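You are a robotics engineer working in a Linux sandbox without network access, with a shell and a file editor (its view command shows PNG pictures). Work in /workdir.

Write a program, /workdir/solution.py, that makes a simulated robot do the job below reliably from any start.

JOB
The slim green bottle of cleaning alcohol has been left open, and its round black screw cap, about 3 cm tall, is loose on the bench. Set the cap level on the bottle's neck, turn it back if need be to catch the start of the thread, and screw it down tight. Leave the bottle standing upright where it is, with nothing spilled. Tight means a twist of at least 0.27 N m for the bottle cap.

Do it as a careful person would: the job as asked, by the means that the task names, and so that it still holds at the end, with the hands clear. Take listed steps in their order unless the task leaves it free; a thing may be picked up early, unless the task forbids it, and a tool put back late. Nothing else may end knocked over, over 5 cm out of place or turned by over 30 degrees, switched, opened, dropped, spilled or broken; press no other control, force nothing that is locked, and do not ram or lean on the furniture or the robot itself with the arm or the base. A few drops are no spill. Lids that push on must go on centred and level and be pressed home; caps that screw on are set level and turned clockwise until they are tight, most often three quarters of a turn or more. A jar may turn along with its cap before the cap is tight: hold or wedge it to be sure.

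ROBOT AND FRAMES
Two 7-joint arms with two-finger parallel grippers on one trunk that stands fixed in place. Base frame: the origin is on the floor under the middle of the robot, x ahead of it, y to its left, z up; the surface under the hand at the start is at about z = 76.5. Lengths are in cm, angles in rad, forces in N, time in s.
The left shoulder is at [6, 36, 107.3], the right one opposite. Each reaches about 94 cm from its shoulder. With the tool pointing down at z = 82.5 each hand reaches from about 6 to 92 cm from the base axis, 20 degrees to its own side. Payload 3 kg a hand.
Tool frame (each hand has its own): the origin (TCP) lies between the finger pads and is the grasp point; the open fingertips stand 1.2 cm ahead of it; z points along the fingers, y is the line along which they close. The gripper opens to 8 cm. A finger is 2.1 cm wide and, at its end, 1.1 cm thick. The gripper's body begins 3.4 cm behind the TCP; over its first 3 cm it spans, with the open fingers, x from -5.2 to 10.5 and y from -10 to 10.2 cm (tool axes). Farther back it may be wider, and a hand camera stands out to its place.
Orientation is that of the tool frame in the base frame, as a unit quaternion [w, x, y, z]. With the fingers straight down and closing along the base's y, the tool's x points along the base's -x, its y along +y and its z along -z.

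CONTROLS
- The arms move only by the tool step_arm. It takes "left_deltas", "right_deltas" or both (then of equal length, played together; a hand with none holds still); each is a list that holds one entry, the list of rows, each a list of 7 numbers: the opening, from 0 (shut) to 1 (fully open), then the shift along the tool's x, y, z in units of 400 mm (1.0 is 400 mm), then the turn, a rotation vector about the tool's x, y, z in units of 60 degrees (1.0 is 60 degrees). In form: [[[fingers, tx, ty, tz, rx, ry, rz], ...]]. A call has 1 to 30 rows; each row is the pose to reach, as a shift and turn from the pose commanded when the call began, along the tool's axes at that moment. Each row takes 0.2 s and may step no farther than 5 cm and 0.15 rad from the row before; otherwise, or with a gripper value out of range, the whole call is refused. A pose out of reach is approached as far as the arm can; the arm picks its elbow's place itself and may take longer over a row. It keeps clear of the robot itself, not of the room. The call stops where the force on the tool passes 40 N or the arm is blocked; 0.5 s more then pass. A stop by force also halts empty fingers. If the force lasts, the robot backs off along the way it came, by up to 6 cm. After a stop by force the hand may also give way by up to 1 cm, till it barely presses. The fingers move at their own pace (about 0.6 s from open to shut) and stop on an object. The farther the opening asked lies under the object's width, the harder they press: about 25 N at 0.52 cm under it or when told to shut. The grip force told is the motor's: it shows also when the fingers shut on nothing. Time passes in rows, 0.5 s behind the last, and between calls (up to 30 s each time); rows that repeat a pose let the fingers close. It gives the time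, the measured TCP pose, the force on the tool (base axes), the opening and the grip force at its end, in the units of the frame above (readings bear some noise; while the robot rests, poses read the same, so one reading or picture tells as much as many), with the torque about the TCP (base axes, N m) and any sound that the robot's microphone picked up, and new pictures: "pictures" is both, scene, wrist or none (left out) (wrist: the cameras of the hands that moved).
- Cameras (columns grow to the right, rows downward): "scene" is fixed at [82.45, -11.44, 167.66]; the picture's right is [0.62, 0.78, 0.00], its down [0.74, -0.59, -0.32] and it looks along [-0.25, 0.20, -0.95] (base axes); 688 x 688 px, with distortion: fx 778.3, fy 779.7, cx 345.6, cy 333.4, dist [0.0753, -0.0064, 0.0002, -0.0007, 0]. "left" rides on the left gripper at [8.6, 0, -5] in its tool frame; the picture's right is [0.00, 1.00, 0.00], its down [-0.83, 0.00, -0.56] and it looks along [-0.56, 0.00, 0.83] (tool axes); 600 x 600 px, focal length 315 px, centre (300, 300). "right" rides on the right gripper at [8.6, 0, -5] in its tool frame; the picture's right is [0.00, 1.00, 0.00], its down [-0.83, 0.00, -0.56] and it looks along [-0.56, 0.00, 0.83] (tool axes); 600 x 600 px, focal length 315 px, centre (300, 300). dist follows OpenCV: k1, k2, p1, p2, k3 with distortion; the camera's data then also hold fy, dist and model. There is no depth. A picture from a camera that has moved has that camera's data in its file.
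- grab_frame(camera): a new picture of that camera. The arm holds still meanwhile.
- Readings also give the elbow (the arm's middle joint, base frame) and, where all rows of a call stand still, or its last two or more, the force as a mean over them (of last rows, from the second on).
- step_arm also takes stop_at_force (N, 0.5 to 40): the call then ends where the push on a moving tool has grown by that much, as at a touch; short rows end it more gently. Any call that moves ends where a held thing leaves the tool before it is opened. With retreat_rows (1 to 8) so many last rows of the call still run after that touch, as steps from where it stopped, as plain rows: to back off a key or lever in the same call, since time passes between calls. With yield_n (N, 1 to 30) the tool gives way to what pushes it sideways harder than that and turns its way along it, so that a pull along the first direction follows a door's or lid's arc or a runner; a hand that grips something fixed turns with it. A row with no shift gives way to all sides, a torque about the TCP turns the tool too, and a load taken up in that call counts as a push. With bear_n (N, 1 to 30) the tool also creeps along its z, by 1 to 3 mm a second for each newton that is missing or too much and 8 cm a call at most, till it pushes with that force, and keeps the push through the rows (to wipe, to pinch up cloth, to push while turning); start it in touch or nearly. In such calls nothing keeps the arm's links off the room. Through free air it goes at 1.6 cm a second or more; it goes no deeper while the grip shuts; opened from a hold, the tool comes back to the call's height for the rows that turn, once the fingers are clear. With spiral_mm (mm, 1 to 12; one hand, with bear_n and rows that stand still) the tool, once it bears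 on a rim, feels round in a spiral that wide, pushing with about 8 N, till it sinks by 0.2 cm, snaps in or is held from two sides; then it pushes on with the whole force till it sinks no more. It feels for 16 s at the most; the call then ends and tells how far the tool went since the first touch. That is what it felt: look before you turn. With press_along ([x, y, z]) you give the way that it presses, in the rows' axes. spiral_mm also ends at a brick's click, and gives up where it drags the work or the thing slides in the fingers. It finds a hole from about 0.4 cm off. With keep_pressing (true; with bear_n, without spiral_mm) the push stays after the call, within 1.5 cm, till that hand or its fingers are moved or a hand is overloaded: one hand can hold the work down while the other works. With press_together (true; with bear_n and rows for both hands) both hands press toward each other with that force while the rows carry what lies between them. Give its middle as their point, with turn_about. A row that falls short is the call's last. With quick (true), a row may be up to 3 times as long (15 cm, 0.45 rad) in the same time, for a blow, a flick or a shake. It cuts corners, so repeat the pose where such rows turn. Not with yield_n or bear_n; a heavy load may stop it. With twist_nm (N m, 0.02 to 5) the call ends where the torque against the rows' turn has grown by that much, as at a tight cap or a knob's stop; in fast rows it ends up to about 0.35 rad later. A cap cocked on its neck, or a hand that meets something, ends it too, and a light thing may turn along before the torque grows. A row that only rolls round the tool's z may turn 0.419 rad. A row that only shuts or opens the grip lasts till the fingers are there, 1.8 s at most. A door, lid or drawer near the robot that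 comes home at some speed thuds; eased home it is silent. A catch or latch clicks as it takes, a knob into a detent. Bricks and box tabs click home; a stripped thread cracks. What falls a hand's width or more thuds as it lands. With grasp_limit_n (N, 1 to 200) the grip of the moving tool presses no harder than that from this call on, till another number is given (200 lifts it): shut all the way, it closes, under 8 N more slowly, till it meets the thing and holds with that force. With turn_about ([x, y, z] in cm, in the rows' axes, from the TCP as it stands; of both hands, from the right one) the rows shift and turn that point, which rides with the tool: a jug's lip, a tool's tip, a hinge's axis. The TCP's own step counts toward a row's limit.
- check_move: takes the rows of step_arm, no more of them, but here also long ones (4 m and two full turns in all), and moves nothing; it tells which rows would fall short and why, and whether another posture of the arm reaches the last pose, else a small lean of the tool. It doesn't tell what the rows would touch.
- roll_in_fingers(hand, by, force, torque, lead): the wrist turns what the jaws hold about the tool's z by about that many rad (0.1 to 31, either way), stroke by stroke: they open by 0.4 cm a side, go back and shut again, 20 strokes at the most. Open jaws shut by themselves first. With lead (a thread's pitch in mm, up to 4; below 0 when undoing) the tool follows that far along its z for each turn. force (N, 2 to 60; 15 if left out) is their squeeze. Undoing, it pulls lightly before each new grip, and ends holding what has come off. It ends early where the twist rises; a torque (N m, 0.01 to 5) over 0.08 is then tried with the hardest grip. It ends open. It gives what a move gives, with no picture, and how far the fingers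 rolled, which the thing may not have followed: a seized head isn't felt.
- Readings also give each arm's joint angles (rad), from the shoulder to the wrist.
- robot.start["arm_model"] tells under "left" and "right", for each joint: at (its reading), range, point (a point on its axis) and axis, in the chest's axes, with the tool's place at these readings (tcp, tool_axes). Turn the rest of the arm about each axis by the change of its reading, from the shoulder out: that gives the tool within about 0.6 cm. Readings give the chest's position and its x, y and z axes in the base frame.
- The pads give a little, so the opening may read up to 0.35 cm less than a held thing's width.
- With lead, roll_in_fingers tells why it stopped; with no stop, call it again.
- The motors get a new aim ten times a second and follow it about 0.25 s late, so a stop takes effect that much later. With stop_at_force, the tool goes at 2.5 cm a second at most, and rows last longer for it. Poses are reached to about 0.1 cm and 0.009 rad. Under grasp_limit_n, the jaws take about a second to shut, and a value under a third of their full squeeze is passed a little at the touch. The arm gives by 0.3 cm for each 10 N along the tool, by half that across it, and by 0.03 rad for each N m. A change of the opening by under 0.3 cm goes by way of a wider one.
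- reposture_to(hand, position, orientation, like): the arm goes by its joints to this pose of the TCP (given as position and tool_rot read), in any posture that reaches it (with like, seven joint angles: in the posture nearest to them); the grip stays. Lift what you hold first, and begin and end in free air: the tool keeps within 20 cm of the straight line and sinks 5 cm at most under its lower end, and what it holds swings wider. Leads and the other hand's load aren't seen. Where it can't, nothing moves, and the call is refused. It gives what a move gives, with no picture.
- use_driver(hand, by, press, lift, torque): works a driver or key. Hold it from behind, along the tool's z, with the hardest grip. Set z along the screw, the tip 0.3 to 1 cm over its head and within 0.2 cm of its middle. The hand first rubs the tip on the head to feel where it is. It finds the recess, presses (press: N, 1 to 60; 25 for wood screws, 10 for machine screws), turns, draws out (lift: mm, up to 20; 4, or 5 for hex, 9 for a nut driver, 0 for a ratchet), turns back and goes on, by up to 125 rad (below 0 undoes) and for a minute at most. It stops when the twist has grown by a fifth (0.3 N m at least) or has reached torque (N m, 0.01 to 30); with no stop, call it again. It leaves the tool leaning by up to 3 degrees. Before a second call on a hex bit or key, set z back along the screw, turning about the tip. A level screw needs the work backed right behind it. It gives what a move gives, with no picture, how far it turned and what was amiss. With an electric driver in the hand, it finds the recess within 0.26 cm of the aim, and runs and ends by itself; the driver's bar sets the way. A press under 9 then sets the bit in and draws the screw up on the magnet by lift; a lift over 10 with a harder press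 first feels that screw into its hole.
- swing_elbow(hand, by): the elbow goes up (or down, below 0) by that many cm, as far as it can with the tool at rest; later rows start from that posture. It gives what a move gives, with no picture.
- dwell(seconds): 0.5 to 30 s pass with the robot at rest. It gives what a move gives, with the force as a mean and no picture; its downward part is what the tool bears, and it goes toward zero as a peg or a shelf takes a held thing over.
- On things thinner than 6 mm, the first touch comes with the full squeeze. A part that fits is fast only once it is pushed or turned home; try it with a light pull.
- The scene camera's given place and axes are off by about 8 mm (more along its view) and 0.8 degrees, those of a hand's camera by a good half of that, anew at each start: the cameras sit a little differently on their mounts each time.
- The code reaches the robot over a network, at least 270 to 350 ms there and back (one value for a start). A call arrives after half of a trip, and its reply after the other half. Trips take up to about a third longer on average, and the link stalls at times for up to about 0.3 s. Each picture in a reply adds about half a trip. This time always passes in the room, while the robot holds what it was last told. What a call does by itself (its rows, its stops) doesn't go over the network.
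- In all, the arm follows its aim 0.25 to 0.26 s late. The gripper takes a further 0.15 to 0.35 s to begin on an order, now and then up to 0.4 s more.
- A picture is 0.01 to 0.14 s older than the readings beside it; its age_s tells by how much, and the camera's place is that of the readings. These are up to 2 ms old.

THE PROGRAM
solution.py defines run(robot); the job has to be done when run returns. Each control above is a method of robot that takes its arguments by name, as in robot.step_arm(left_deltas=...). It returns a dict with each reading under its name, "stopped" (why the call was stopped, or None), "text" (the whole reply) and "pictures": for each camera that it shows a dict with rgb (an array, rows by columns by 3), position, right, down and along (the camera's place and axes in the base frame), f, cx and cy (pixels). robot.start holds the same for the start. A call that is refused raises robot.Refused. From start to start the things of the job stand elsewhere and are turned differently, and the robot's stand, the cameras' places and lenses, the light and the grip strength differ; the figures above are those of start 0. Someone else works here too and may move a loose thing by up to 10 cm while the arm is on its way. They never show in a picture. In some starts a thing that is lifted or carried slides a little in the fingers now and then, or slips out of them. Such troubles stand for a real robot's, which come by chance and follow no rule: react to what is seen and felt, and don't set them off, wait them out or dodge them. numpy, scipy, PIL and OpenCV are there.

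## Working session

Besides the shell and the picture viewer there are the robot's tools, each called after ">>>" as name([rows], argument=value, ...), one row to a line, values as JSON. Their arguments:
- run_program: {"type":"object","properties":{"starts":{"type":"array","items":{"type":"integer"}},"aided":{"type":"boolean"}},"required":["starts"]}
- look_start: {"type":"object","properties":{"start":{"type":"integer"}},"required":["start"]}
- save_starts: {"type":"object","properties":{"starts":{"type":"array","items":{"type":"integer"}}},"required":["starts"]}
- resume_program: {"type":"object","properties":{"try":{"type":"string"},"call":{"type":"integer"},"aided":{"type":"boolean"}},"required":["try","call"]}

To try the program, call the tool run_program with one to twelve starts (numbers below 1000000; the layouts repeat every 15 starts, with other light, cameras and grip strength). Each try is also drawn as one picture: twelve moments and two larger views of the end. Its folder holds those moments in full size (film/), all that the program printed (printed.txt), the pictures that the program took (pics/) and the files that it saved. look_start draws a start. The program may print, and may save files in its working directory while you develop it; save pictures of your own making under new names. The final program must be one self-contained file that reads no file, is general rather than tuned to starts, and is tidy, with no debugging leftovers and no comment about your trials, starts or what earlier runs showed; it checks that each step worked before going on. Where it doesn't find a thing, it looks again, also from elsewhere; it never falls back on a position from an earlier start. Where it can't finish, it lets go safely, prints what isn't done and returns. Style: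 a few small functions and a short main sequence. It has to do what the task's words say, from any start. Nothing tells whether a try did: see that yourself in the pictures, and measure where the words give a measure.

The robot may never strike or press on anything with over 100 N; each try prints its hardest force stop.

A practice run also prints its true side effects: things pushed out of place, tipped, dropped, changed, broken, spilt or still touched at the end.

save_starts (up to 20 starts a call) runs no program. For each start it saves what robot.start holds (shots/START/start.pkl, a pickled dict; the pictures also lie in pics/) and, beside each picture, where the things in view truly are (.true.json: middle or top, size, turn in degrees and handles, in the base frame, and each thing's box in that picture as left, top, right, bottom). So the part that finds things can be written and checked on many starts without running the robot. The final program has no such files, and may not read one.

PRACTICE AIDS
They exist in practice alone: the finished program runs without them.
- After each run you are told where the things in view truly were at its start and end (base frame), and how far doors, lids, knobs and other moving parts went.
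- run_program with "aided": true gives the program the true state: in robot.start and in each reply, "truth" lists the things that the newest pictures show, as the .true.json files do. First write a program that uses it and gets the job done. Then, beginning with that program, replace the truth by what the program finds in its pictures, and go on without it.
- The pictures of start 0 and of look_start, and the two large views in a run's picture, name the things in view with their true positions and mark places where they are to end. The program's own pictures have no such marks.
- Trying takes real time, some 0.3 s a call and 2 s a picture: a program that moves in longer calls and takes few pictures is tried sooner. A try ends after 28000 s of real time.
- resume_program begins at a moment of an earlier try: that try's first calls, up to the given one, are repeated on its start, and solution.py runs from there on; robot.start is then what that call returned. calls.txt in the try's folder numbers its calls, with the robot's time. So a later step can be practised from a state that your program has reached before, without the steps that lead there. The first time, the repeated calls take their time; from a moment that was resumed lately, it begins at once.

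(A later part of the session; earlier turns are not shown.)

>>> run_program(starts=[5,4,0,1,2], aided=true)

```text
start 5: the program ran to its end; ended at 314 s after 158 calls; force stops 0; side effects: none; picture: runs/031_start5/film.png
truly, at the start (base frame, cm): alcohol bottle middle [76.2, -8.1, 84.0], turned 98.0 degrees; short stand iron plug middle [53.7, -28.0, 80.1], turned 90.0 degrees; spring stand iron plug middle [53.7, -34.0, 80.1], turned 90.0 degrees; iron strip switch middle [53.6, -22.5, 78.1], turned to -12.0 degrees (shut -12.0, open 12.0); bottle cap middle [62.0, 20.0, 76.5], turned -90.0 degrees; tweezer leaf middle [53.2, 25.9, 75.4], turned to -0.0 degrees (shut 0.0, open 4.0); tweezers middle [52.9, 27.2, 75.5], turned 76.0 degrees; spring stand iron cord middle [67.1, -24.8, 78.0]; worn green sponge middle [66.8, -16.2, 78.0]; desoldering pump middle [65.7, 12.5, 76.3], turned -173.0 degrees; short stand iron cord middle [68.1, -26.3, 77.1]; spare led board middle [72.0, -20.1, 79.3], turned -93.0 degrees; pump release button middle [69.6, 12.9, 77.5], slid to -0.0 (shut 0.0, open 0.3); empty bulb housing middle [60.0, 2.8, 76.9], turned 71.0 degrees; flux brush middle [69.1, -28.9, 77.0], turned -85.0 degrees; bridge rectifier middle [66.2, 26.0, 75.2], turned -98.0 degrees
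truly, at the end (base frame, cm): alcohol bottle middle [76.2, -8.1, 84.0], turned 98.0 degrees; spring stand iron plug middle [53.7, -34.0, 80.1], turned 90.0 degrees; short stand iron plug middle [53.7, -28.0, 80.1], turned 90.0 degrees; red probe lead middle [55.5, 36.2, 75.3]; red test probe middle [59.4, 34.6, 75.5], turned 97.0 degrees; driver chip middle [53.3, 38.0, 75.1], turned -50.0 degrees; iron strip switch middle [53.6, -22.5, 78.1], turned to -12.0 degrees (shut -12.0, open 12.0); faulty led board middle [63.7, 46.2, 77.8], turned -104.0 degrees; amber screwdriver middle [66.4, 39.3, 75.7], turned -151.0 degrees; thread seal tape spool middle [66.1, 32.0, 76.3], turned -90.0 degrees; spring stand iron cord middle [67.1, -24.8, 78.0]; tweezer leaf middle [53.2, 25.9, 75.4], turned to -0.0 degrees (shut 0.0, open 4.0); tweezers middle [52.9, 27.2, 75.5], turned 76.0 degrees; faulty led bulb middle [67.5, 45.2, 76.9], turned -104.0 degrees; black probe lead middle [59.7, 46.9, 75.4]; flux brush middle [69.1, -28.9, 77.0], turned -85.0 degrees
truly, parts that move: iron strip switch turns from -12 (shut) to 12 (open) degrees: -12 at the start, -12 to -12 on the way, -12 at the end; tweezer leaf turns from 0 (shut) to 4 (open) degrees: -0 at the start, -0 to -0 on the way, -0 at the end; pump release button slides from 0 (shut) to 3 (open) mm: -0 at the start, -0 to -0 on the way, -0 at the end; spring stand iron heat wheel turns from 0 (shut) to 270 (open) degrees: 162 at the start, 162 to 162 on the way, 162 at the end; short stand iron heat wheel turns from 0 (shut) to 270 (open) degrees: 162 at the start, 162 to 162 on the way, 162 at the end; pump plunger slides from 0 (shut) to 40 (open) mm: 38 at the start, 38 to 38 on the way, 38 at the end; multimeter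 dial turns from 0 (shut) to 345 (open) degrees: 345 at the start, 345 to 345 on the way, 345 at the end; multimeter power button slides from 0 (shut) to 2 (open) mm: -0 at the start, -0 to -0 on the way, -0 at the end
Trouble: the left hand was stopped.
Trouble: inj.
Trouble: there is no room to grasp the cap.
Trouble: there is no room to grasp the cap.
Not done: the cap is not screwed on tight.
cap dark [62.  20.  76.3] up | TRUE [62.0, 20.0, 76.5] y-90.0 t0 | open 0.04 | G [-166.  -35.] | STOP t70.9 [62. 20. 96.] the held thing left th | cap new [63.  20.1 76.3] up | TRUE [63.0, 20.0, 76.5] y-72.0 t0 | open -0.04 | G [-166.  -35.] | REACH t155.7 | DROP [71. -3. 97.] | cap new [65.9  1.6 77.1] [ 0.34 -0.94] | TRUE [65.8, 1.5, 76.9] y16.0 t26 | STOP z81.6 | TRUE [65.9, 1.5, 76.9] y16.0 t26 | STOP z81.5 maxF 2

start 4: the program ran to its end; ended at 471 s after 226 calls; force stops 0; side effects: alcohol/cap was dropped, not set down; picture: runs/031_start4/film.png
truly, at the start (base frame, cm): alcohol bottle middle [71.3, -12.7, 84.0], turned -72.0 degrees; short stand iron plug middle [48.7, -33.0, 80.1], turned 90.0 degrees; spring stand iron cord middle [62.1, -29.8, 78.0]; worn green sponge middle [61.8, -21.2, 78.0]; iron strip switch middle [48.6, -27.5, 78.1], turned to -12.0 degrees (shut -12.0, open 12.0); spare led board middle [67.0, -25.1, 79.3], turned -93.0 degrees; spring stand iron plug middle [48.7, -39.0, 80.1], turned 90.0 degrees; short stand iron cord middle [63.1, -31.3, 77.1]; bottle cap middle [57.0, 15.0, 76.5], turned -90.0 degrees; flux brush middle [64.1, -33.9, 77.0], turned -85.0 degrees; spare led bulb middle [70.9, -25.3, 78.4], turned -93.0 degrees; spare bulb diffuser middle [69.5, -33.0, 78.3], turned -90.0 degrees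; teal sponge middle [64.7, -13.6, 78.3]; thread seal tape spool middle [61.1, 27.0, 76.3], turned -90.0 degrees; bridge rectifier middle [61.2, 21.0, 75.2], turned -98.0 degrees; tweezer leaf middle [48.2, 20.9, 75.4], turned to -0.0 degrees (shut 0.0, open 4.0)
truly, at the end (base frame, cm): alcohol bottle middle [71.3, -12.7, 84.0], turned -72.0 degrees; spring stand iron plug middle [48.7, -39.0, 80.1], turned 90.0 degrees; short stand iron plug middle [48.7, -33.0, 80.1], turned 90.0 degrees; faulty led board middle [58.7, 41.2, 77.8], turned -104.0 degrees; spring stand iron cord middle [62.1, -29.8, 78.0]; faulty led bulb middle [62.5, 40.2, 76.9], turned -104.0 degrees; iron strip switch middle [48.6, -27.5, 78.1], turned to -12.0 degrees (shut -12.0, open 12.0); short stand iron cord middle [63.1, -31.3, 77.1]; flux brush middle [64.1, -33.9, 77.0], turned -85.0 degrees; amber screwdriver middle [61.4, 34.3, 75.7], turned -151.0 degrees; spare bulb diffuser middle [69.5, -33.0, 78.3], turned -90.0 degrees; black probe lead middle [54.7, 41.9, 75.4]; spare led board middle [67.0, -25.1, 79.3], turned -93.0 degrees; red test probe middle [54.4, 29.6, 75.5], turned 97.0 degrees; red probe plug middle [54.5, 42.4, 75.4], turned -98.0 degrees; thread seal tape spool middle [61.1, 27.0, 76.3], turned -90.0 degrees
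truly, parts that move: iron strip switch turns from -12 (shut) to 12 (open) degrees: -12 at the start, -12 to -12 on the way, -12 at the end; tweezer leaf turns from 0 (shut) to 4 (open) degrees: -0 at the start, -0 to -0 on the way, -0 at the end; spring stand iron heat wheel turns from 0 (shut) to 270 (open) degrees: 162 at the start, 162 to 162 on the way, 162 at the end; short stand iron heat wheel turns from 0 (shut) to 270 (open) degrees: 162 at the start, 162 to 162 on the way, 162 at the end; multimeter dial turns from 0 (shut) to 345 (open) degrees: 345 at the start, 345 to 345 on the way, 345 at the end; pump release button slides from 0 (shut) to 3 (open) mm: -0 at the start, -0 to -0 on the way, -0 at the end; multimeter power button slides from 0 (shut) to 2 (open) mm: -0 at the start, -0 to -0 on the way, -0 at the end; pump plunger slides from 0 (shut) to 40 (open) mm: 38 at the start, 38 to 38 on the way, 38 at the end
Trouble: inj.
Trouble: inj.
Trouble: the left hand was stopped.
Trouble: the left hand was stopped.
Not done: the cap is not screwed on tight.
cap dark [57.  15.  76.3] up | TRUE [57.0, 15.0, 76.5] y-90.0 t0 | open 0.01 | G [-172.  -35.] | DROP [61.  5. 97.] | cap new [58.  12.2 76.3] up | TRUE [58.0, 12.2, 76.5] y-90.0 t0 | open 0.05 | G [-84. -35.] | REACH t169.2 | DROP [60.  8. 97.] | cap new [60.   7.4 78.9] up | TRUE [59.9, 7.5, 79.2] y-91.0 t2 | G [-88.  -5.] | STOP z78.2 | put -5 | cap new [57.2 14.8 76.4] up | TRUE [57.2, 14.9, 76.5] y-175.0 t0 | open -0.02 | G [-172.  -35.] | REACH t328.1 | STOP z77.3 | put -35 | cap new [56.8 15.2 76.4] up | TRUE [56.9, 15.2, 76.5] y-175.0 t0 | open -0.04 | G [-173.  -35.] | REACH t441.8 | STOP z77.2 | put -35 maxF 2

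start 0: the program ran to its end; ended at 535 s after 246 calls; force stops 0; side effects: alcohol/cap was dropped, not set down; picture: runs/031_start0/film.png
truly, at the start (base frame, cm): alcohol bottle middle [81.4, -8.3, 84.0], turned 169.0 degrees; short stand iron plug middle [58.7, -28.0, 80.1], turned 90.0 degrees; iron strip switch middle [58.6, -22.5, 78.1], turned to -12.0 degrees (shut -12.0, open 12.0); worn green sponge middle [71.8, -16.2, 78.0]; spring stand iron cord middle [72.1, -24.8, 78.0]; spring stand iron plug middle [58.7, -34.0, 80.1], turned 90.0 degrees; spare led board middle [77.0, -20.1, 79.3], turned -93.0 degrees; short stand iron cord middle [73.1, -26.3, 77.1]; flux brush middle [74.1, -28.9, 77.0], turned -85.0 degrees; spare led bulb middle [80.9, -20.3, 78.4], turned -93.0 degrees; teal sponge middle [74.7, -8.6, 78.3]; red test probe middle [64.4, 34.6, 75.5], turned 97.0 degrees; spare bulb diffuser middle [79.5, -28.0, 78.3], turned -90.0 degrees; red probe lead middle [60.5, 36.2, 75.3]; tweezer leaf middle [58.2, 25.9, 75.4], turned to -0.0 degrees (shut 0.0, open 4.0); tweezers middle [57.9, 27.2, 75.5], turned 76.0 degrees
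truly, at the end (base frame, cm): alcohol bottle middle [81.4, -8.3, 84.0], turned 169.0 degrees; spring stand iron plug middle [58.7, -34.0, 80.1], turned 90.0 degrees; short stand iron plug middle [58.7, -28.0, 80.1], turned 90.0 degrees; driver chip middle [58.3, 38.0, 75.1], turned -50.0 degrees; red probe lead middle [60.5, 36.2, 75.3]; iron strip switch middle [58.6, -22.5, 78.1], turned to -12.0 degrees (shut -12.0, open 12.0); red test probe middle [64.4, 34.6, 75.5], turned 97.0 degrees; tweezers middle [57.9, 27.2, 75.5], turned 76.0 degrees; tweezer leaf middle [58.2, 25.9, 75.4], turned to -0.0 degrees (shut 0.0, open 4.0); faulty led board middle [68.7, 46.2, 77.8], turned -104.0 degrees; amber screwdriver middle [71.4, 39.3, 75.7], turned -151.0 degrees; black probe lead middle [64.7, 46.9, 75.4]; thread seal tape spool middle [71.1, 32.0, 76.3], turned -90.0 degrees; red probe plug middle [64.5, 47.4, 75.4], turned -98.0 degrees; spring stand iron cord middle [72.1, -24.8, 78.0]; red tester clip middle [63.4, 50.2, 75.5], turned -98.0 degrees
truly, parts that move: iron strip switch turns from -12 (shut) to 12 (open) degrees: -12 at the start, -12 to -12 on the way, -12 at the end; tweezer leaf turns from 0 (shut) to 4 (open) degrees: -0 at the start, -0 to -0 on the way, -0 at the end; spring stand iron heat wheel turns from 0 (shut) to 270 (open) degrees: 162 at the start, 162 to 162 on the way, 162 at the end; short stand iron heat wheel turns from 0 (shut) to 270 (open) degrees: 162 at the start, 162 to 162 on the way, 162 at the end; pump release button slides from 0 (shut) to 3 (open) mm: -0 at the start, -0 to -0 on the way, -0 at the end; pump plunger slides from 0 (shut) to 40 (open) mm: 38 at the start, 38 to 38 on the way, 38 at the end; multimeter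 dial turns from 0 (shut) to 345 (open) degrees: 345 at the start, 345 to 345 on the way, 345 at the end; multimeter power button slides from 0 (shut) to 2 (open) mm: -0 at the start, -0 to -0 on the way, -0 at the end
Trouble: inj.
Trouble: inj.
Trouble: the left hand was stopped.
Trouble: the left hand was stopped.
Not done: the cap is not screwed on tight.
cap dark [67.  20.  76.4] up | TRUE [67.0, 20.0, 76.5] y-90.0 t0 | open -0.05 | G [-164.  -35.] | DROP [71.  9. 97.] | cap new [68.7 15.2 76.4] up | TRUE [68.7, 15.2, 76.5] y-90.0 t0 | G [ 92. -25.] | STOP z78.2 | put -24 | cap new [67.1 20.1 76.4] up | TRUE [67.1, 20.1, 76.5] y15.0 t0 | open 0.07 | G [-165.  -35.] | DROP [71. 10. 97.] | cap new [68.  16.3 76.4] up | TRUE [68.0, 16.3, 76.5] y15.0 t0 | G [-78.  -5.] | STOP z78.2 | put -5 | cap new [67.2 20.  76.4] up | TRUE [67.1, 20.0, 76.5] y-63.0 t0 | open 0.02 | G [-165.  -35.] | REACH t393.6 | REACH t395.0 | STOP z77.5 | put -35 | cap new [66.8 20.1 76.4] up | TRUE [66.9, 20.1, 76.5] y-63.0 t0 | open 0.03 | G [-164.  -35.] | REACH t506.5 | STOP z77.2 | put -35 maxF 2

start 1: the program ran to its end; ended at 840 s after 376 calls; force stops 1, the hardest at 40 N; side effects: none; picture: runs/031_start1/film.png
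truly, at the start (base frame, cm): alcohol bottle middle [71.6, -1.8, 84.0], turned 178.0 degrees; bottle cap middle [57.0, 25.0, 76.5], turned -90.0 degrees; tweezer leaf middle [48.2, 30.9, 75.4], turned to -0.0 degrees (shut 0.0, open 4.0); tweezers middle [47.9, 32.2, 75.5], turned 76.0 degrees; red test probe middle [54.4, 39.6, 75.5], turned 97.0 degrees; thread seal tape spool middle [61.1, 37.0, 76.3], turned -90.0 degrees; red probe lead middle [50.5, 41.2, 75.3]; bridge rectifier middle [61.2, 31.0, 75.2], turned -98.0 degrees; amber screwdriver middle [61.4, 44.3, 75.7], turned -151.0 degrees; driver chip middle [48.3, 43.0, 75.1], turned -50.0 degrees; desoldering pump middle [60.7, 17.5, 76.3], turned -173.0 degrees; faulty led board middle [58.7, 51.2, 77.8], turned -104.0 degrees; pump release button middle [64.6, 17.9, 77.5], slid to -0.0 (shut 0.0, open 0.3); faulty led bulb middle [62.5, 50.2, 76.9], turned -104.0 degrees; pump plunger middle [66.3, 18.1, 76.6], slid to 3.8 (shut 0.0, open 4.0); black probe lead middle [54.7, 51.9, 75.4]
truly, at the end (base frame, cm): alcohol bottle middle [71.5, -1.8, 84.0], turned 178.0 degrees; spring stand iron plug middle [48.7, -29.0, 80.1], turned 90.0 degrees; short stand iron plug middle [48.7, -23.0, 80.1], turned 90.0 degrees; thread seal tape spool middle [61.1, 37.0, 76.3], turned -90.0 degrees; red test probe middle [54.4, 39.6, 75.5], turned 97.0 degrees; amber screwdriver middle [61.4, 44.3, 75.7], turned -151.0 degrees; red probe lead middle [50.5, 41.2, 75.3]; bridge rectifier middle [61.5, 31.0, 75.2], turned -100.0 degrees; tweezer leaf middle [48.2, 30.9, 75.4], turned to -0.0 degrees (shut 0.0, open 4.0); tweezers middle [47.9, 32.2, 75.5], turned 76.0 degrees; faulty led board middle [58.7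, 51.2, 77.8], turned -104.0 degrees; driver chip middle [48.3, 43.0, 75.1], turned -50.0 degrees; flux brush middle [64.1, -23.9, 77.0], turned -85.0 degrees; faulty led bulb middle [62.5, 50.2, 76.9], turned -104.0 degrees; spring stand iron cord middle [62.1, -19.7, 78.0]; short stand iron cord middle [63.1, -21.3, 77.0]
truly, parts that move: tweezer leaf turns from 0 (shut) to 4 (open) degrees: -0 at the start, -0 to -0 on the way, -0 at the end; pump release button slides from 0 (shut) to 3 (open) mm: -0 at the start, -0 to -0 on the way, -0 at the end; pump plunger slides from 0 (shut) to 40 (open) mm: 38 at the start, 38 to 38 on the way, 38 at the end; spring stand iron heat wheel turns from 0 (shut) to 270 (open) degrees: 162 at the start, 162 to 162 on the way, 162 at the end; short stand iron heat wheel turns from 0 (shut) to 270 (open) degrees: 162 at the start, 162 to 162 on the way, 162 at the end; iron strip switch turns from -12 (shut) to 12 (open) degrees: -12 at the start, -12 to -12 on the way, -12 at the end; multimeter dial turns from 0 (shut) to 345 (open) degrees: 345 at the start, 345 to 345 on the way, 345 at the end; multimeter power button slides from 0 (shut) to 2 (open) mm: -0 at the start, -0 to -0 on the way, -0 at the end
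Trouble: inj.
Trouble: inj.
Trouble: there is no room to grasp the cap.
The cap is on and tight, with a twist of 0.41 N m.
cap dark [57.1 25.  76.5] up | TRUE [57.0, 25.0, 76.5] y-90.0 t0 | open 0.00 | G [-132.  -35.] | DROP [57. 25. 89.] | TRUE [57.0, 24.9, 76.5] y-90.0 t0 | open -0.06 | G [-102.  -35.] | DROP [62. 12. 97.] | cap new [59.8 30.4 76.1] [ 0.84 -0.54] | TRUE [59.6, 30.4, 76.7] y80.0 t167 | G [57. -5.] | STOP z76.5 | put -4 | cap new [57.4 25.  76.1] up | open 0.81 | G [-132.   15.] | STOP z77.5 | put -52 | cap new [56.3 24.6 76.1] [0.96 0.28] | TRUE [56.3, 24.6, 76.3] y108.0 t90 | open 0.39 | G [-163.   15.] | STOP z77.7 | put -52 | cap new [69.2 18.8 76.1] [0.99 0.13] | TRUE [56.8, 24.8, 76.5] y27.0 t0 | STOP z80.8 | STOP z80.0 | STOP z81.6 | STOP z79.3 | STOP z79.0 | STOP z78.7 | STOP z78.8 | STOP z79.0 | cap new [56.9 24.8 76.4] up | open -0.03 | G [-102.  -35.] | taps 7 [ 0.05 -0.01] | turn 150 | turn 112 maxF 5

start 2: the program ran to its end; ended at 456 s after 198 calls; force stops 0; side effects: none; picture: runs/031_start2/film.png
truly, at the start (base frame, cm): alcohol bottle middle [71.5, -6.6, 84.0], turned 35.0 degrees; spare led board middle [67.0, -20.1, 79.3], turned -93.0 degrees; spring stand iron cord middle [62.1, -24.8, 78.0]; bottle cap middle [57.0, 20.0, 76.5], turned -90.0 degrees; short stand iron plug middle [48.7, -28.0, 80.1], turned 90.0 degrees; worn green sponge middle [61.8, -16.2, 78.0]; spare bulb diffuser middle [69.5, -28.0, 78.3], turned -90.0 degrees; short stand iron cord middle [63.1, -26.3, 77.1]; spare led bulb middle [70.9, -20.3, 78.4], turned -93.0 degrees; flux brush middle [64.1, -28.9, 77.0], turned -85.0 degrees; thread seal tape spool middle [61.1, 32.0, 76.3], turned -90.0 degrees; bridge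 rectifier middle [61.2, 26.0, 75.2], turned -98.0 degrees; spring stand iron plug middle [48.7, -34.0, 80.1], turned 90.0 degrees; tweezer leaf middle [48.2, 25.9, 75.4], turned to -0.0 degrees (shut 0.0, open 4.0); tweezers middle [47.9, 27.2, 75.5], turned 76.0 degrees; red test probe middle [54.4, 34.6, 75.5], turned 97.0 degrees
truly, at the end (base frame, cm): alcohol bottle middle [71.5, -6.6, 84.0], turned 35.0 degrees; spring stand iron plug middle [48.7, -34.0, 80.1], turned 90.0 degrees; short stand iron plug middle [48.7, -28.0, 80.1], turned 90.0 degrees; faulty led board middle [58.7, 46.2, 77.8], turned -104.0 degrees; thread seal tape spool middle [61.1, 32.0, 76.3], turned -90.0 degrees; amber screwdriver middle [61.4, 39.3, 75.7], turned -151.0 degrees; red test probe middle [54.4, 34.6, 75.5], turned 97.0 degrees; spring stand iron cord middle [62.1, -24.8, 78.0]; flux brush middle [64.1, -28.9, 77.0], turned -85.0 degrees; faulty led bulb middle [62.5, 45.2, 76.9], turned -104.0 degrees; red probe lead middle [50.5, 36.2, 75.3]; short stand iron cord middle [63.2, -26.1, 77.0]; driver chip middle [48.3, 38.0, 75.1], turned -50.0 degrees; spare bulb diffuser middle [69.5, -28.0, 78.3], turned -90.0 degrees; iron strip switch middle [48.6, -22.5, 78.1], turned to -12.0 degrees (shut -12.0, open 12.0); black probe lead middle [54.7, 46.9, 75.4]
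truly, parts that move: tweezer leaf turns from 0 (shut) to 4 (open) degrees: -0 at the start, -0 to -0 on the way, -0 at the end; spring stand iron heat wheel turns from 0 (shut) to 270 (open) degrees: 162 at the start, 162 to 162 on the way, 162 at the end; short stand iron heat wheel turns from 0 (shut) to 270 (open) degrees: 162 at the start, 162 to 162 on the way, 162 at the end; iron strip switch turns from -12 (shut) to 12 (open) degrees: -12 at the start, -12 to -12 on the way, -12 at the end; pump release button slides from 0 (shut) to 3 (open) mm: -0 at the start, -0 to -0 on the way, -0 at the end; multimeter dial turns from 0 (shut) to 345 (open) degrees: 345 at the start, 345 to 345 on the way, 345 at the end; pump plunger slides from 0 (shut) to 40 (open) mm: 38 at the start, 38 to 38 on the way, 38 at the end; multimeter power button slides from 0 (shut) to 2 (open) mm: -0 at the start, -0 to -0 on the way, -0 at the end
Trouble: inj.
Trouble: there is no room to grasp the cap.
Trouble: there is no room to grasp the cap.
Trouble: there is no room to grasp the cap.
Not done: the cap is not screwed on tight.
cap dark [57.  20.  76.2] up | TRUE [57.0, 20.0, 76.5] y-90.0 t0 | open 0.01 | G [-137.  -35.] | DROP [64.  3. 97.] | cap new [62.5  2.7 76.1] [0.16 0.99] | TRUE [62.4, 2.8, 76.4] y-6.0 t83 | STOP z77.1 | G [-9. -5.] | STOP t178.4 [62.  3. 89.] the held thing left th | put -4 | TRUE [60.9, 1.7, 76.4] y-47.0 t96 | STOP z78.5 | cap new [61.1  1.7 76. ] [0.83 0.55] | TRUE [61.1, 1.8, 76.2] y-56.0 t90 | STOP z79.6 | STOP z79.6 | STOP z78.3 | TRUE [61.1, 1.8, 76.2] y-57.0 t90 | STOP z79.4 | STOP z79.0 | STOP z78.3 maxF 2
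```

```bash
cd /workdir; sh() { awk -v a=$2 -v b=$3 '$1+0>a && $1+0<b && $2=="l"' runs/$1/log.txt | sed -E 's/ w[0-9.]+ g[0-9.]+ F.*J\[/ J[/; s/ oF\[[^]]*\]//; s/left hand out of reach, approached as far as the arm can://' | cut -c1-190; }; echo S4; sh 031_start4 275 335; echo S0;  sh 031_start0 368 396; echo S1; grep -n "fit_cap" runs/031_start1/log.txt | sed -n '14,22p' | cut -c1-200; grep "stopped in" runs/031_start1/log.txt | sed -n '4,12p' | cut -c1-110
```

```text
S4
276.1 l [ 56.02  36.09 105.33] [-90.   0.   0.] J[ 1.5 -0.7 -1.3  2.2 -0.8  1.3 -1. ]  
279.1 l [ 61.95  18.91 107.9 ] [-17.  -0.  -0.] J[ 2.2 -0.4 -1.8  1.9 -0.4  1.2  0.3]  
282.2 l [62.28 19.18 99.  ] [-77.  -0.  -0.] J[ 2.3 -0.6 -1.8  2.  -0.7  1.1 -0.6]  
285.4 l [ 62.23  19.3  108.03] [-137.   -0.    0.] J[ 2.2 -0.8 -1.6  1.9 -0.8  1.4 -1.6]  
288.1 l [62.1  19.11 98.96] [-167.  -35.    0.] J[ 2.1 -0.6 -1.6  2.3 -1.5  0.9 -1.5]  
290.2 l [ 62.26  19.28 108.16] [-167.  -35.   -0.] J[ 1.9 -0.6 -1.4  2.2 -1.3  1.  -1.7]  
299.1 l [ 62.25  19.26 108.13] [-167.  -35.   -0.] J[ 1.9 -0.6 -1.4  2.2 -1.3  1.  -1.7]  
300.8 l [57.21 14.72 98.7 ] [-172.  -35.    0.] J[ 2.  -0.6 -1.6  2.4 -1.5  0.8 -1.5]  
303.0 l [57.21 14.94 82.49] [-173.  -35.   -0.] J[ 2.4 -0.8 -2.   2.3 -2.   0.9 -1.2]  
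304.6 l [57.21 14.79 82.36] [-172.  -35.   -0.] J[ 2.4 -0.8 -2.   2.3 -2.   0.9 -1.2]  
307.5 l [57.3  14.8  77.34] [-172.  -35.   -0.] J[ 2.5 -0.9 -2.1  2.3 -2.1  0.9 -1.1]  
308.9 l [57.21 14.72 77.34] [-172.  -35.   -0.] J[ 2.5 -0.9 -2.1  2.3 -2.1  0.9 -1.1]  
310.8 l [57.21 14.72 77.35] [-172.  -35.   -0.] J[ 2.5 -0.9 -2.1  2.3 -2.1  0.9 -1.1]  
313.0 l [57.24 14.74 96.78] [-172.  -35.   -0.] J[ 2.1 -0.6 -1.6  2.4 -1.6  0.8 -1.5]  
326.5 l [ 67.22 -10.57  97.32] [-209.  -35.    0.] J[ 2.9 -1.1 -1.8  1.6 -1.7  0.9 -2.2]  
328.1 l [ 68.72 -11.35  97.27] [-209.  -35.    0.] J[ 2.9 -1.4 -1.6  1.6 -1.9  1.1 -2.3]   row 1 (row 1: joint 1 at its end (1 is at the shoulder); short by 0.8 cm and 0.0 rad)
329.7 l [ 68.63 -11.42  98.95] [-209.  -35.    0.] J[ 2.9 -1.4 -1.6  1.6 -1.9  1.1 -2.3]  
332.6 l [56.86 15.16 99.08] [-172.  -35.   -0.] J[ 2.1 -1.3 -1.4  2.4 -1.9  1.4 -1.6]  
334.9 l [56.87 15.05 80.45] [-172.  -35.   -0.] J[ 2.2 -1.4 -1.8  2.4 -2.3  1.3 -1.4]  
S0
368.7 l [67.25 19.93 82.42] [-165.  -35.    0.] J[ 2.4 -0.9 -2.1  2.  -1.9  0.9 -1.3]  
370.3 l [67.01 20.05 82.25] [-165.  -35.    0.] J[ 2.4 -0.9 -2.1  2.1 -1.9  0.9 -1.3]  
373.1 l [67.06 19.99 77.31] [-165.  -35.    0.] J[ 2.5 -1.  -2.2  2.  -2.   0.9 -1.3]  
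374.5 l [67.15 19.88 77.33] [-165.  -35.    0.] J[ 2.5 -1.  -2.2  2.  -2.   0.9 -1.3]  
376.5 l [67.15 19.9  77.32] [-165.  -35.    0.] J[ 2.5 -1.  -2.2  2.  -2.   0.9 -1.3]  
378.7 l [67.01 19.97 97.18] [-165.  -35.    0.] J[ 2.2 -0.7 -1.8  2.1 -1.6  0.9 -1.6]  
393.6 l [77.11 -5.12 96.83] [-200.  -35.   -0.] J[ 2.9 -1.5 -1.6  1.4 -1.9  1.1 -2.3]   row 10 (row 10: joint 1 at its end (1 is at the shoulder); short by 1.4 cm and 0.035 rad)
395.0 l [77.1  -5.11 98.19] [-200.  -35.   -0.] J[ 2.9 -1.5 -1.6  1.4 -1.9  1.2 -2.3]   row 1 (row 1: joint 1 at its end (1 is at the shoulder); short by 0.8 cm and 0.0 rad)
S1
489.9 l [69.14 18.91 80.82] [ 7. -5. -0.] w4.39 g0.0 F[0.3 0.4 0.4] T[ 0.   -0.02  0.03] J[ 0.6  0.8 -0.4  1.7
503.2 l [69.08 18.66 80.04] [-173.   -5.    0.] w4.39 g0.3 F[ 0.7 -0.3  0.7] T[-0.09 -0.03  0.  ] J[ 0.3  0.7 
515.7 l [69.2  18.81 81.64] [  7. -25.  -0.] w4.39 g0.1 F[-0.1  0.   0.2] T[ 0.   -0.03 -0.01] J[ 0.5  0.9 -0.
529.1 l [69.13 18.69 79.34] [-173.  -25.    0.] w4.39 g0.0 F[0.  0.3 2.3] T[-0.01  0.    0.  ] J[ 0.5  0.7 -0.
539.3 l [69.13 18.75 79.01] [-83. -25.   0.] w4.39 g0.0 F[ 0.8 -0.3  0.3] T[-0.01  0.04 -0.01] J[ 0.5  0.8 -0.
552.9 l [69.21 18.88 78.71] [95. -5. -0.] w4.38 g0.0 F[0.7 0.3 0.5] T[ 0.01  0.02 -0.03] J[ 0.7  0.8 -0.5  1.8
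566.7 l [69.12 18.66 78.75] [-83.  -5.   0.] w4.39 g0.1 F[ 1.3 -0.3  0.4] T[-0.04  0.01  0.01] J[ 0.4  0.7 -0.
580.4 l [69.18 18.81 78.99] [ 94. -25.   0.] w4.38 g0.0 F[-1.   0.1  0.8] T[-0.01 -0.01 -0.01] J[ 0.5  0.8 -0.
```

```bash
cd /workdir && cat -n main.py | sed -n 1,360p
```

```text
     1	"""Sets the loose screw cap on the green bottle and screws it tight.
     2	
     3	The left hand brings the cap while the right one watches from the side. Then the left hand
     4	holds the bottle and the right one turns the cap. Lengths are in cm, angles in degrees.
     5	"""
     6	from contextlib import suppress
     7	from functools import partial
     8	from itertools import product
     9	
    10	import cv2
    11	import numpy as np
    12	from scipy.ndimage import map_coordinates, maximum_filter
    13	from scipy.optimize import least_squares, minimize
    14	from scipy.spatial.transform import Rotation
    15	
    16	UP = np.array([0.0, 0.0, 1.0])
    17	BENCH_Z = 76.5
    18	LOWEST_Z = BENCH_Z - 1.7
    19	CAP_R, CAP_H = 1.25, 3.0
    20	BODY_R, NECK_R, BOTTLE_H = 2.0, 0.84, 15.0
    21	CARRY_PITCH = -35       # a leaning left hand reaches both the cap and the bottle
    22	GRASP_YAW = -150        # counted from the arm's direction; keeps the leaning wrist bent
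    23	SAFE_Z = 99.0           # hands travel and turn at this height
    24	DOWN_REACH = 80.0       # how far from its shoulder a hand can point straight down
    25	STROKE = 50             # the turn that the right hand has room for beside the left one
    26	LEAD = 0.4              # how far the cap sinks in a full turn
    27	TWIST = 0.37            # N m; tight is 0.27
    28	ATTEMPTS = 6
    29	
    30	
    31	class Trouble(Exception):
    32	    """A step did not work."""
    33	
    34	
    35	def check(condition, otherwise):
    36	    if not condition:
    37	        raise Trouble(otherwise)
    38	
    39	
    40	def unit(vectors):
    41	    return vectors / np.linalg.norm(vectors, axis=-1, keepdims=True)
    42	
    43	
    44	def heading(yaw):
    45	    return np.array([np.cos(np.radians(yaw)), np.sin(np.radians(yaw)), 0.0])
    46	
    47	
    48	def yaw_of(vector):
    49	    return np.degrees(np.arctan2(vector[1], vector[0]))
    50	
    51	
    52	def at(point, z):
    53	    return np.array([point[0], point[1], z])
    54	
    55	
    56	def attitude(yaw, pitch=0.0, roll=0.0):
    57	    """Fingers down with the camera on the side away from `yaw`; `pitch` swings them toward `yaw`."""
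    58	    return Rotation.from_euler("ZXY", [yaw, roll, 180 - pitch], degrees=True)
    59	
    60	
    61	# ---------------------------------------------------------------- seeing
    62	
    63	class View:
    64	    """A picture and its camera. `mount`, a shift and a turn, is shared by all views of a camera."""
    65	
    66	    def __init__(self, picture, mount):
    67	        self.mount = mount
    68	        self.place = np.array(picture["position"], float)
    69	        self.axes = np.array([picture["right"], picture["down"], picture["along"]], float).T
    70	        self.lens = np.array([[picture["f"], 0, picture["cx"] - 0.5],
    71	                              [0, picture.get("fy", picture["f"]), picture["cy"] - 0.5], [0, 0, 1]])
    72	        rgb = np.ascontiguousarray(picture["rgb"], np.uint8)
    73	        if picture.get("dist") is not None:
    74	            rgb = cv2.undistort(rgb, self.lens, np.array(picture["dist"], float))
    75	        light = np.log(cv2.GaussianBlur(rgb.astype(np.float32), (0, 0), 0.7) + 12)
    76	        self.maps = {"dark": -light.mean(2), "green": light @ np.float32([-0.75, 1, -0.25])}
    77	
    78	    def pose(self):
    79	        return self.place + self.axes @ self.mount[:3], self.axes @ cv2.Rodrigues(self.mount[3:])[0]
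    80	
    81	    def project(self, points):
    82	        place, axes = self.pose()
    83	        seen = (points - place) @ axes @ self.lens.T
    84	        return seen[..., :2] / np.maximum(seen[..., 2:], 1e-3)
    85	
    86	    def rays(self, pixels):
    87	        return unit(np.c_[pixels, np.ones(len(pixels))] @ np.linalg.inv(self.lens).T @ self.pose()[1].T)
    88	
    89	    def bench_to_pixels(self):
    90	        place, axes = self.pose()
    91	        return self.lens @ axes.T @ np.c_[np.eye(3)[:, :2], BENCH_Z * UP - place]
    92	
    93	    def sample(self, colour, pixels):
    94	        return map_coordinates(self.maps[colour], [pixels[..., 1], pixels[..., 0]], order=1, cval=np.nan)
    95	
    96	
    97	def texture(dark):
    98	    return np.clip(128 + 110 * (dark - cv2.GaussianBlur(dark, (0, 0), 8)), 0, 255).astype(np.uint8)
    99	
   100	
   101	def overlay(view, other):
   102	    """The other view's darkness, warped so that the bench lies as it does in `view`, and that warp."""
   103	    warp = other.bench_to_pixels() @ np.linalg.inv(view.bench_to_pixels())
   104	    dark = other.maps["dark"]
   105	    return cv2.warpPerspective(dark, warp, dark.shape[::-1], borderMode=cv2.BORDER_REPLICATE,
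   106	                               flags=cv2.INTER_CUBIC | cv2.WARP_INVERSE_MAP), warp
   107	
   108	
   109	def track(first, other, corners):
   110	    """Where the corners of the first view lie in another, and which of them were found."""
   111	    warped, warp = overlay(first, other)
   112	    a, b = texture(first.maps["dark"]), texture(warped)
   113	    there, found, error = cv2.calcOpticalFlowPyrLK(a, b, corners, None, winSize=(15, 15))
   114	    back = cv2.calcOpticalFlowPyrLK(b, a, there, None, winSize=(15, 15))[0]
   115	    pixels = cv2.perspectiveTransform(there, warp)[:, 0]
   116	    good = ((found > 0) & (error < 25) & (np.linalg.norm(back - corners, axis=2) < 0.5))[:, 0]
   117	    clear_of_fingers = (pixels > 10).all(1) & (pixels < np.array(a.shape[::-1]) * [0.98, 0.64]).all(1)
   118	    return pixels, good & clear_of_fingers
   119	
   120	
   121	def calibrate(first, others):
   122	    """Finds how a hand's camera sits on its mount, from bench points seen in several views."""
   123	    above_fingers = texture(first.maps["dark"])[:int(0.64 * len(first.maps["dark"]))]
   124	    corners = cv2.goodFeaturesToTrack(above_fingers, 600, 0.02, 7)
   125	    check(corners is not None, "the camera shows nothing")
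   126	    pixels, good = map(np.array, zip(*(track(first, view, corners) for view in others)))
   127	    good &= good.sum(0) >= 2
   128	    spread = np.array([1, 1, 1, 0.02, 0.02, 0.02])
   129	
   130	    def misses(mount):
   131	        first.mount[:] = mount
   132	        origin, rays = first.pose()[0], first.rays(corners[:, 0])
   133	        sights = np.array([view.rays(found) for view, found in zip(others, pixels)])
   134	        a = np.cross(sights, rays) * good[..., None]
   135	        b = np.cross(sights, [[view.pose()[0] - origin] for view in others])
   136	        points = origin + rays * ((a * b).sum((0, 2)) / ((a * a).sum((0, 2)) + 1e-9))[:, None]
   137	        miss = np.array([view.project(points) for view in others]) - pixels
   138	        return np.r_[miss[good].ravel(), mount / spread]
   139	
   140	    for tolerance in (3.0, 0.5):
   141	        fit = least_squares(misses, first.mount.copy(), loss="cauchy", f_scale=tolerance, x_scale=spread)
   142	        first.mount[:] = fit.x
   143	    if good.sum() < 60 or np.median(np.abs(fit.fun)) > 1:
   144	        first.mount[:] = 0
   145	        raise Trouble("the views of one camera do not agree")
   146	
   147	
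   148	def candidates(views, colour, heights, angles, inner, outer, limit):
   149	    """Places on the bench, best first, with more colour at radius `inner` than at `outer` in all views."""
   150	    grid = np.stack(np.meshgrid(np.arange(38, 98, 0.5), np.arange(-50, 50, 0.5), heights, indexing="ij"), -1)
   151	    votes = np.zeros(grid.shape[:3])
   152	    for view in views:
   153	        sight = grid - view.pose()[0]
   154	        side = unit(np.cross(sight, UP))
   155	        rise = unit(np.cross(side, sight))
   156	        for angle in np.radians(angles):
   157	            way = np.cos(angle) * side + np.sin(angle) * rise
   158	            inside, outside = (view.sample(colour, view.project(grid + r * way)) for r in (inner, outer))
   159	            votes += np.clip(np.nan_to_num(inside - outside), -limit, limit)
   160	    votes = votes.mean(2)
   161	    peaks = votes == maximum_filter(votes, 7)
   162	    return grid.mean(2)[peaks][np.argsort(-votes[peaks])]
   163	
   164	
   165	def ring(axis, radius, count=48):
   166	    angles = np.linspace(0, 2 * np.pi, count, endpoint=False)
   167	    return radius * np.c_[np.cos(angles), np.sin(angles)] @ np.linalg.svd(axis[None])[2][1:]
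   168	
   169	
   170	def edges(view, colour, end, axis, radius, length, reach, whole=True):
   171	    """How sharply the colour ends, all round the outline of a cylinder that runs from `end` along `axis`.
   172	
   173	    `reach` is the edge's half width in pixels. Unless the cylinder is `whole`, its far end is left out.
   174	    """
   175	    rim = end + ring(axis, radius)
   176	    hull = cv2.convexHull(view.project(np.r_[rim, rim + length * axis]).astype(np.float32))[:, 0]
   177	    hull = np.r_[hull, hull[:1]]
   178	    way = np.r_[0, np.cumsum(np.linalg.norm(np.diff(hull, axis=0), axis=1))]
   179	    points = np.transpose([np.interp(np.linspace(0, way[-1], 64, endpoint=False), way, c) for c in hull.T])
   180	    outward = unit((np.roll(points, -1, 0) - np.roll(points, 1, 0))[:, ::-1] * [1, -1] + 1e-9)
   181	    inside, outside = view.sample(colour, np.array([points - reach * outward, points + reach * outward]))
   182	    steps = np.arcsinh(np.nan_to_num(inside - outside) / (0.05 if colour == "green" else 0.2))
   183	    return steps if whole else steps[outward @ unit(view.project(end + axis) - view.project(end)) < 0.4]
   184	
   185	
   186	def climb(score, starts, steps):
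   187	    """Maximises score(x, reach) from the best of the starts, first on broad edges and then on sharp ones."""
   188	    x = np.array(max(starts, key=lambda start: score(np.array(start), 3.0)), float)
   189	    for reach, size in ((3.0, 1.0), (1.3, 0.2)):
   190	        options = dict(initial_simplex=np.r_[[x], x + size * np.diag(steps)], xatol=0.005, fatol=1, maxfev=300)
   191	        fit = minimize(lambda x: -score(x, reach), x, method="Nelder-Mead", options=options)
   192	        x = fit.x
   193	    return x, -fit.fun
   194	
   195	
   196	def fit_bottle(views, guess, capped=False, ways=np.eye(3)):
   197	    """The middle of the bottle's mouth, sought along `ways` (the last one is up), and how well it fits."""
   198	    def score(x, reach):
   199	        mouth = guess + x @ ways
   200	        top = ("dark", mouth - 1.4 * UP, UP, CAP_R, CAP_H) if capped else ("green", mouth, -UP, NECK_R, 1.8)
   201	        return np.mean([edges(view, "green", mouth - 4.5 * UP, -UP, BODY_R, 5, reach) + edges(view, *top, reach)
   202	                        for view in views])
   203	    starts = product(*[np.arange(-1.5, 1.6, 0.5)] * (len(ways) - 1), np.arange(-1, 1.1, 0.25))
   204	    x, quality = climb(score, starts, [0.4] * len(ways))
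   205	    return guess + x @ ways, quality
   206	
   207	
   208	def fit_bottle_from_above(view, mouth):
   209	    """The bottle's mouth once more, from the green disc that its shoulder makes."""
   210	    def score(x, reach):
   211	        return edges(view, "green", at(x, mouth[2] - 4.3), -UP, x[2], 0.5, reach).mean()
   212	    x, quality = climb(score, [(*mouth[:2], BODY_R)], [0.3, 0.3, 0.1])
   213	    check(quality > 1.0 and abs(x[2] - BODY_R) < 0.25, "the bottle is no longer where it was")
   214	    return at(x, mouth[2])
   215	
   216	
   217	def cap_edges(views, middle, axis, reach, colour="dark"):
   218	    """The cap's edges in each view. An edge of something "new" has to be the edge of something dark too."""
   219	    return np.array([np.min([edges(view, name, middle - CAP_H / 2 * axis, axis, CAP_R, CAP_H, reach)
   220	                             for name in {"dark", colour}], 0) for view in views])
   221	
   222	
   223	def fit_cap(views, guess, colour):
   224	    """The middle and the axis of a standing or lying cap near the guess."""
   225	    def fit(axis_at):
   226	        def score(x, reach):
   227	            steps = cap_edges(views, x[:3], axis_at(x[3]), reach, colour)
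   228	            return np.sinh(steps).clip(0, 3.5).mean() - max(LOWEST_Z + CAP_R - x[2], 0)
   229	        spread = np.random.default_rng(0).uniform(-1, 1, (120, 4)) * [0.7, 0.7, 1, 90]
   230	        x, quality = climb(score, np.r_[guess, 0] + spread, [0.4, 0.4, 0.4, 15])
   231	        return x[:3], axis_at(x[3]), quality
   232	    return max(fit(lambda yaw: UP), fit(heading), key=lambda found: found[2])[:2]
   233	
   234	
   235	def clutter(views, place, rotation):
   236	    """How many spots are not free where the open fingers would be; a spot is free if any view looks through it."""
   237	    def colours(spots):
   238	        return np.array([[view.sample(name, view.project(spots)) for view in views] for name in ("dark", "green")])
   239	    fingers = np.array(list(product(np.arange(-1.2, 1.3, 0.3), np.arange(1.7, 3.4, 0.3), np.arange(-2, 1.3, 0.4))))
   240	    bench = np.nanmedian(colours(place + ring(UP, 3.5)), (1, 2), keepdims=True)
   241	    unlike = np.abs(colours(place + rotation.apply(np.r_[fingers, fingers * [1, -1, 1]])) - bench)
   242	    return int((~(unlike[0] + 3 * unlike[1] < 0.4)).all(0).sum())
   243	
   244	
   245	def fit_held_cap(view, hand, ahead):
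   246	    """The middle of the held cap's open end, and the pitch by which the cap is out of level."""
   247	    def place(x):
   248	        return hand.position + x[0] * ahead - x[1] * UP, unit(UP + x[2] * ahead)
   249	
   250	    def score(x, reach):
   251	        return edges(view, "dark", *place(x), CAP_R, 1.2, reach, whole=False).mean()
   252	    starts = [(a, b, 0) for a in np.arange(-1.2, 1.3, 0.2) for b in np.arange(1.2, 3.5, 0.2)]
   253	    x, quality = climb(score, starts, [0.2, 0.2, 0.1])
   254	    check(quality > 1.0, "the held cap is not to be seen")
   255	    return place(x)[0], -np.degrees(np.arctan(x[2]))
   256	
   257	
   258	def is_open(view, middle, axis):
   259	    """Whether the end of the cap that `axis` points to shows a hole inside its rim."""
   260	    x = climb(lambda x, reach: cap_edges([view], at(x, middle[2]), axis, reach).mean(), [middle[:2]], [0.1, 0.1])[0]
   261	    end = at(x, middle[2]) + CAP_H / 2 * axis
   262	    hole, rim = (view.sample("dark", view.project(end + ring(axis, radius))) for radius in (0.6, 1.05))
   263	    return np.median(hole - rim) > 0.17
   264	
   265	
   266	# ---------------------------------------------------------------- moving
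   267	
   268	class Hand:
   269	    """One arm. `aim` is the pose last commanded, which in contact lies beyond the measured one."""
   270	
   271	    def __init__(self, robot, name):
   272	        self.robot, self.name = robot, name
   273	        self.side = 1 if name == "left" else -1
   274	        self.shoulder = np.array([6.0, 36.0 * self.side, 107.3])
   275	        self.mount, self.first_views, self.views, self.cap_home = np.zeros(6), {}, [], None
   276	        self.read(robot.start)
   277	        self.aim, self.opening = (self.position, self.rotation), self.width
   278	
   279	    def read(self, reply):
   280	        self.position = np.array(reply[self.name + "_position"], float)
   281	        self.rotation = Rotation.from_quat(np.roll(reply[self.name + "_tool_rot"], -1))
   282	        self.width = reply[self.name + "_width"]
   283	        self.force = np.array(reply.get(self.name + "_mean force", reply[self.name + "_contact_force"]))
   284	        self.torque = np.array(reply[self.name + "_torque"])
   285	
   286	    def look(self):
   287	        return View(self.robot.grab_frame(camera=self.name)["pictures"][self.name], self.mount)
   288	
   289	    def bearing(self, point):
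   290	        return yaw_of(point - self.shoulder)
   291	
   292	    def angles(self, rotation):
   293	        """Yaw, pitch and roll, with the yaw inside the wrist's range."""
   294	        yaw, roll, tip = rotation.as_euler("ZXY", degrees=True)
   295	        lowest = -180 - 60 * self.side
   296	        return np.array([(yaw - lowest) % 360 + lowest, 180 - tip % 360, roll])
   297	
   298	    def follow(self, poses, **limits):
   299	        """Plays one row for each pose; tells whether the hand got to the last one."""
   300	        start, back = self.aim[0], self.aim[1].inv()
   301	        rows = [np.r_[min(self.opening / 8, 1), back.apply(position - start) / 40,
   302	                      (back * rotation).as_rotvec(degrees=True) / 60].tolist() for position, rotation in poses]
   303	        reply = self.robot.step_arm(**{self.name + "_deltas": [rows]}, **limits)
   304	        self.read(reply)
   305	        arrived = not reply["stopped"] and self.is_at(*poses[-1])
   306	        self.aim = poses[-1] if arrived else (self.position, self.rotation)
   307	        return arrived
   308	
   309	    def is_at(self, position, rotation, tolerance=1.0):
   310	        return np.linalg.norm(self.position - position) < tolerance and (self.rotation.inv() * rotation).magnitude() < 0.08
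   311	
   312	    def shift(self, *places):
   313	        """Small shifts without turning; the last place is held so that the force reads as a mean."""
   314	        arrived = self.follow([(place, self.aim[1]) for place in places + places[-1:] * 2])
   315	        check(arrived, f"the {self.name} hand was stopped")
   316	
   317	    def travel(self, position, rotation=None, pace=3.0, **limits):
   318	        """A straight move at `pace` cm a row; tells whether it arrived."""
   319	        rotation = self.aim[1] if rotation is None else rotation
   320	        start, end = np.r_[self.aim[0], self.angles(self.aim[1])], np.r_[position, self.angles(rotation)]
   321	        count = int(max(np.linalg.norm((end - start)[:3]) / pace, np.linalg.norm((end - start)[3:]) / 7)) + 1
   322	        poses = [(row[:3], attitude(*row[3:])) for row in np.linspace(start, end, count + 1)[1:]]
   323	        return all(self.follow(poses[first:first + 22], **limits) for first in range(0, count, 22))
   324	
   325	    def go(self, position, rotation=None, exact=False, **options):
   326	        """A move through free air that has to arrive."""
   327	        check(self.travel(position, rotation, **options), f"the {self.name} hand was stopped")
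   328	        self.aim = self.position, self.rotation
   329	        if exact:
   330	            self.shift(position)
   331	
   332	    def grip(self, opening):
   333	        self.opening = opening
   334	        self.follow([self.aim])
   335	
   336	    def holds(self, radius):
   337	        return self.opening == 0 and abs(self.width - 2 * radius + 0.1) < 0.3
   338	
   339	    def rise(self, **limits):
   340	        return self.travel(at(self.aim[0], max(self.aim[0][2], SAFE_Z)), **limits)
   341	
   342	    def park(self, unwind=False):
   343	        """Straight up and back to its own side; `unwind` also restores the posture that the arm began in."""
   344	        position, rotation = self.shoulder + [50, 0, -2], attitude(-90 if self.side > 0 else 0)
   345	        self.rise()
   346	        parked = self.travel(position, rotation)
   347	        if (unwind and parked) or (not parked and self.travel(at(self.position, 115))):
   348	            with suppress(self.robot.Refused):
   349	                self.read(self.robot.reposture_to(hand=self.name, position=position.tolist(),
   350	                                                  orientation=np.roll(rotation.as_quat(), 1).tolist(),
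   351	                                                  like=self.robot.start[self.name + "_joint angles"]))
   352	        self.aim = self.position, self.rotation
   353	
   354	
   355	# ---------------------------------------------------------------- the steps of the job
   356	
   357	def survey(hand, spot, angles):
   358	    """Views from over a spot, at changing heights; the yaws count from the arm's own direction.
   359	
   360	    When a spot is surveyed again, the views also tell what is new there since the first time.
```

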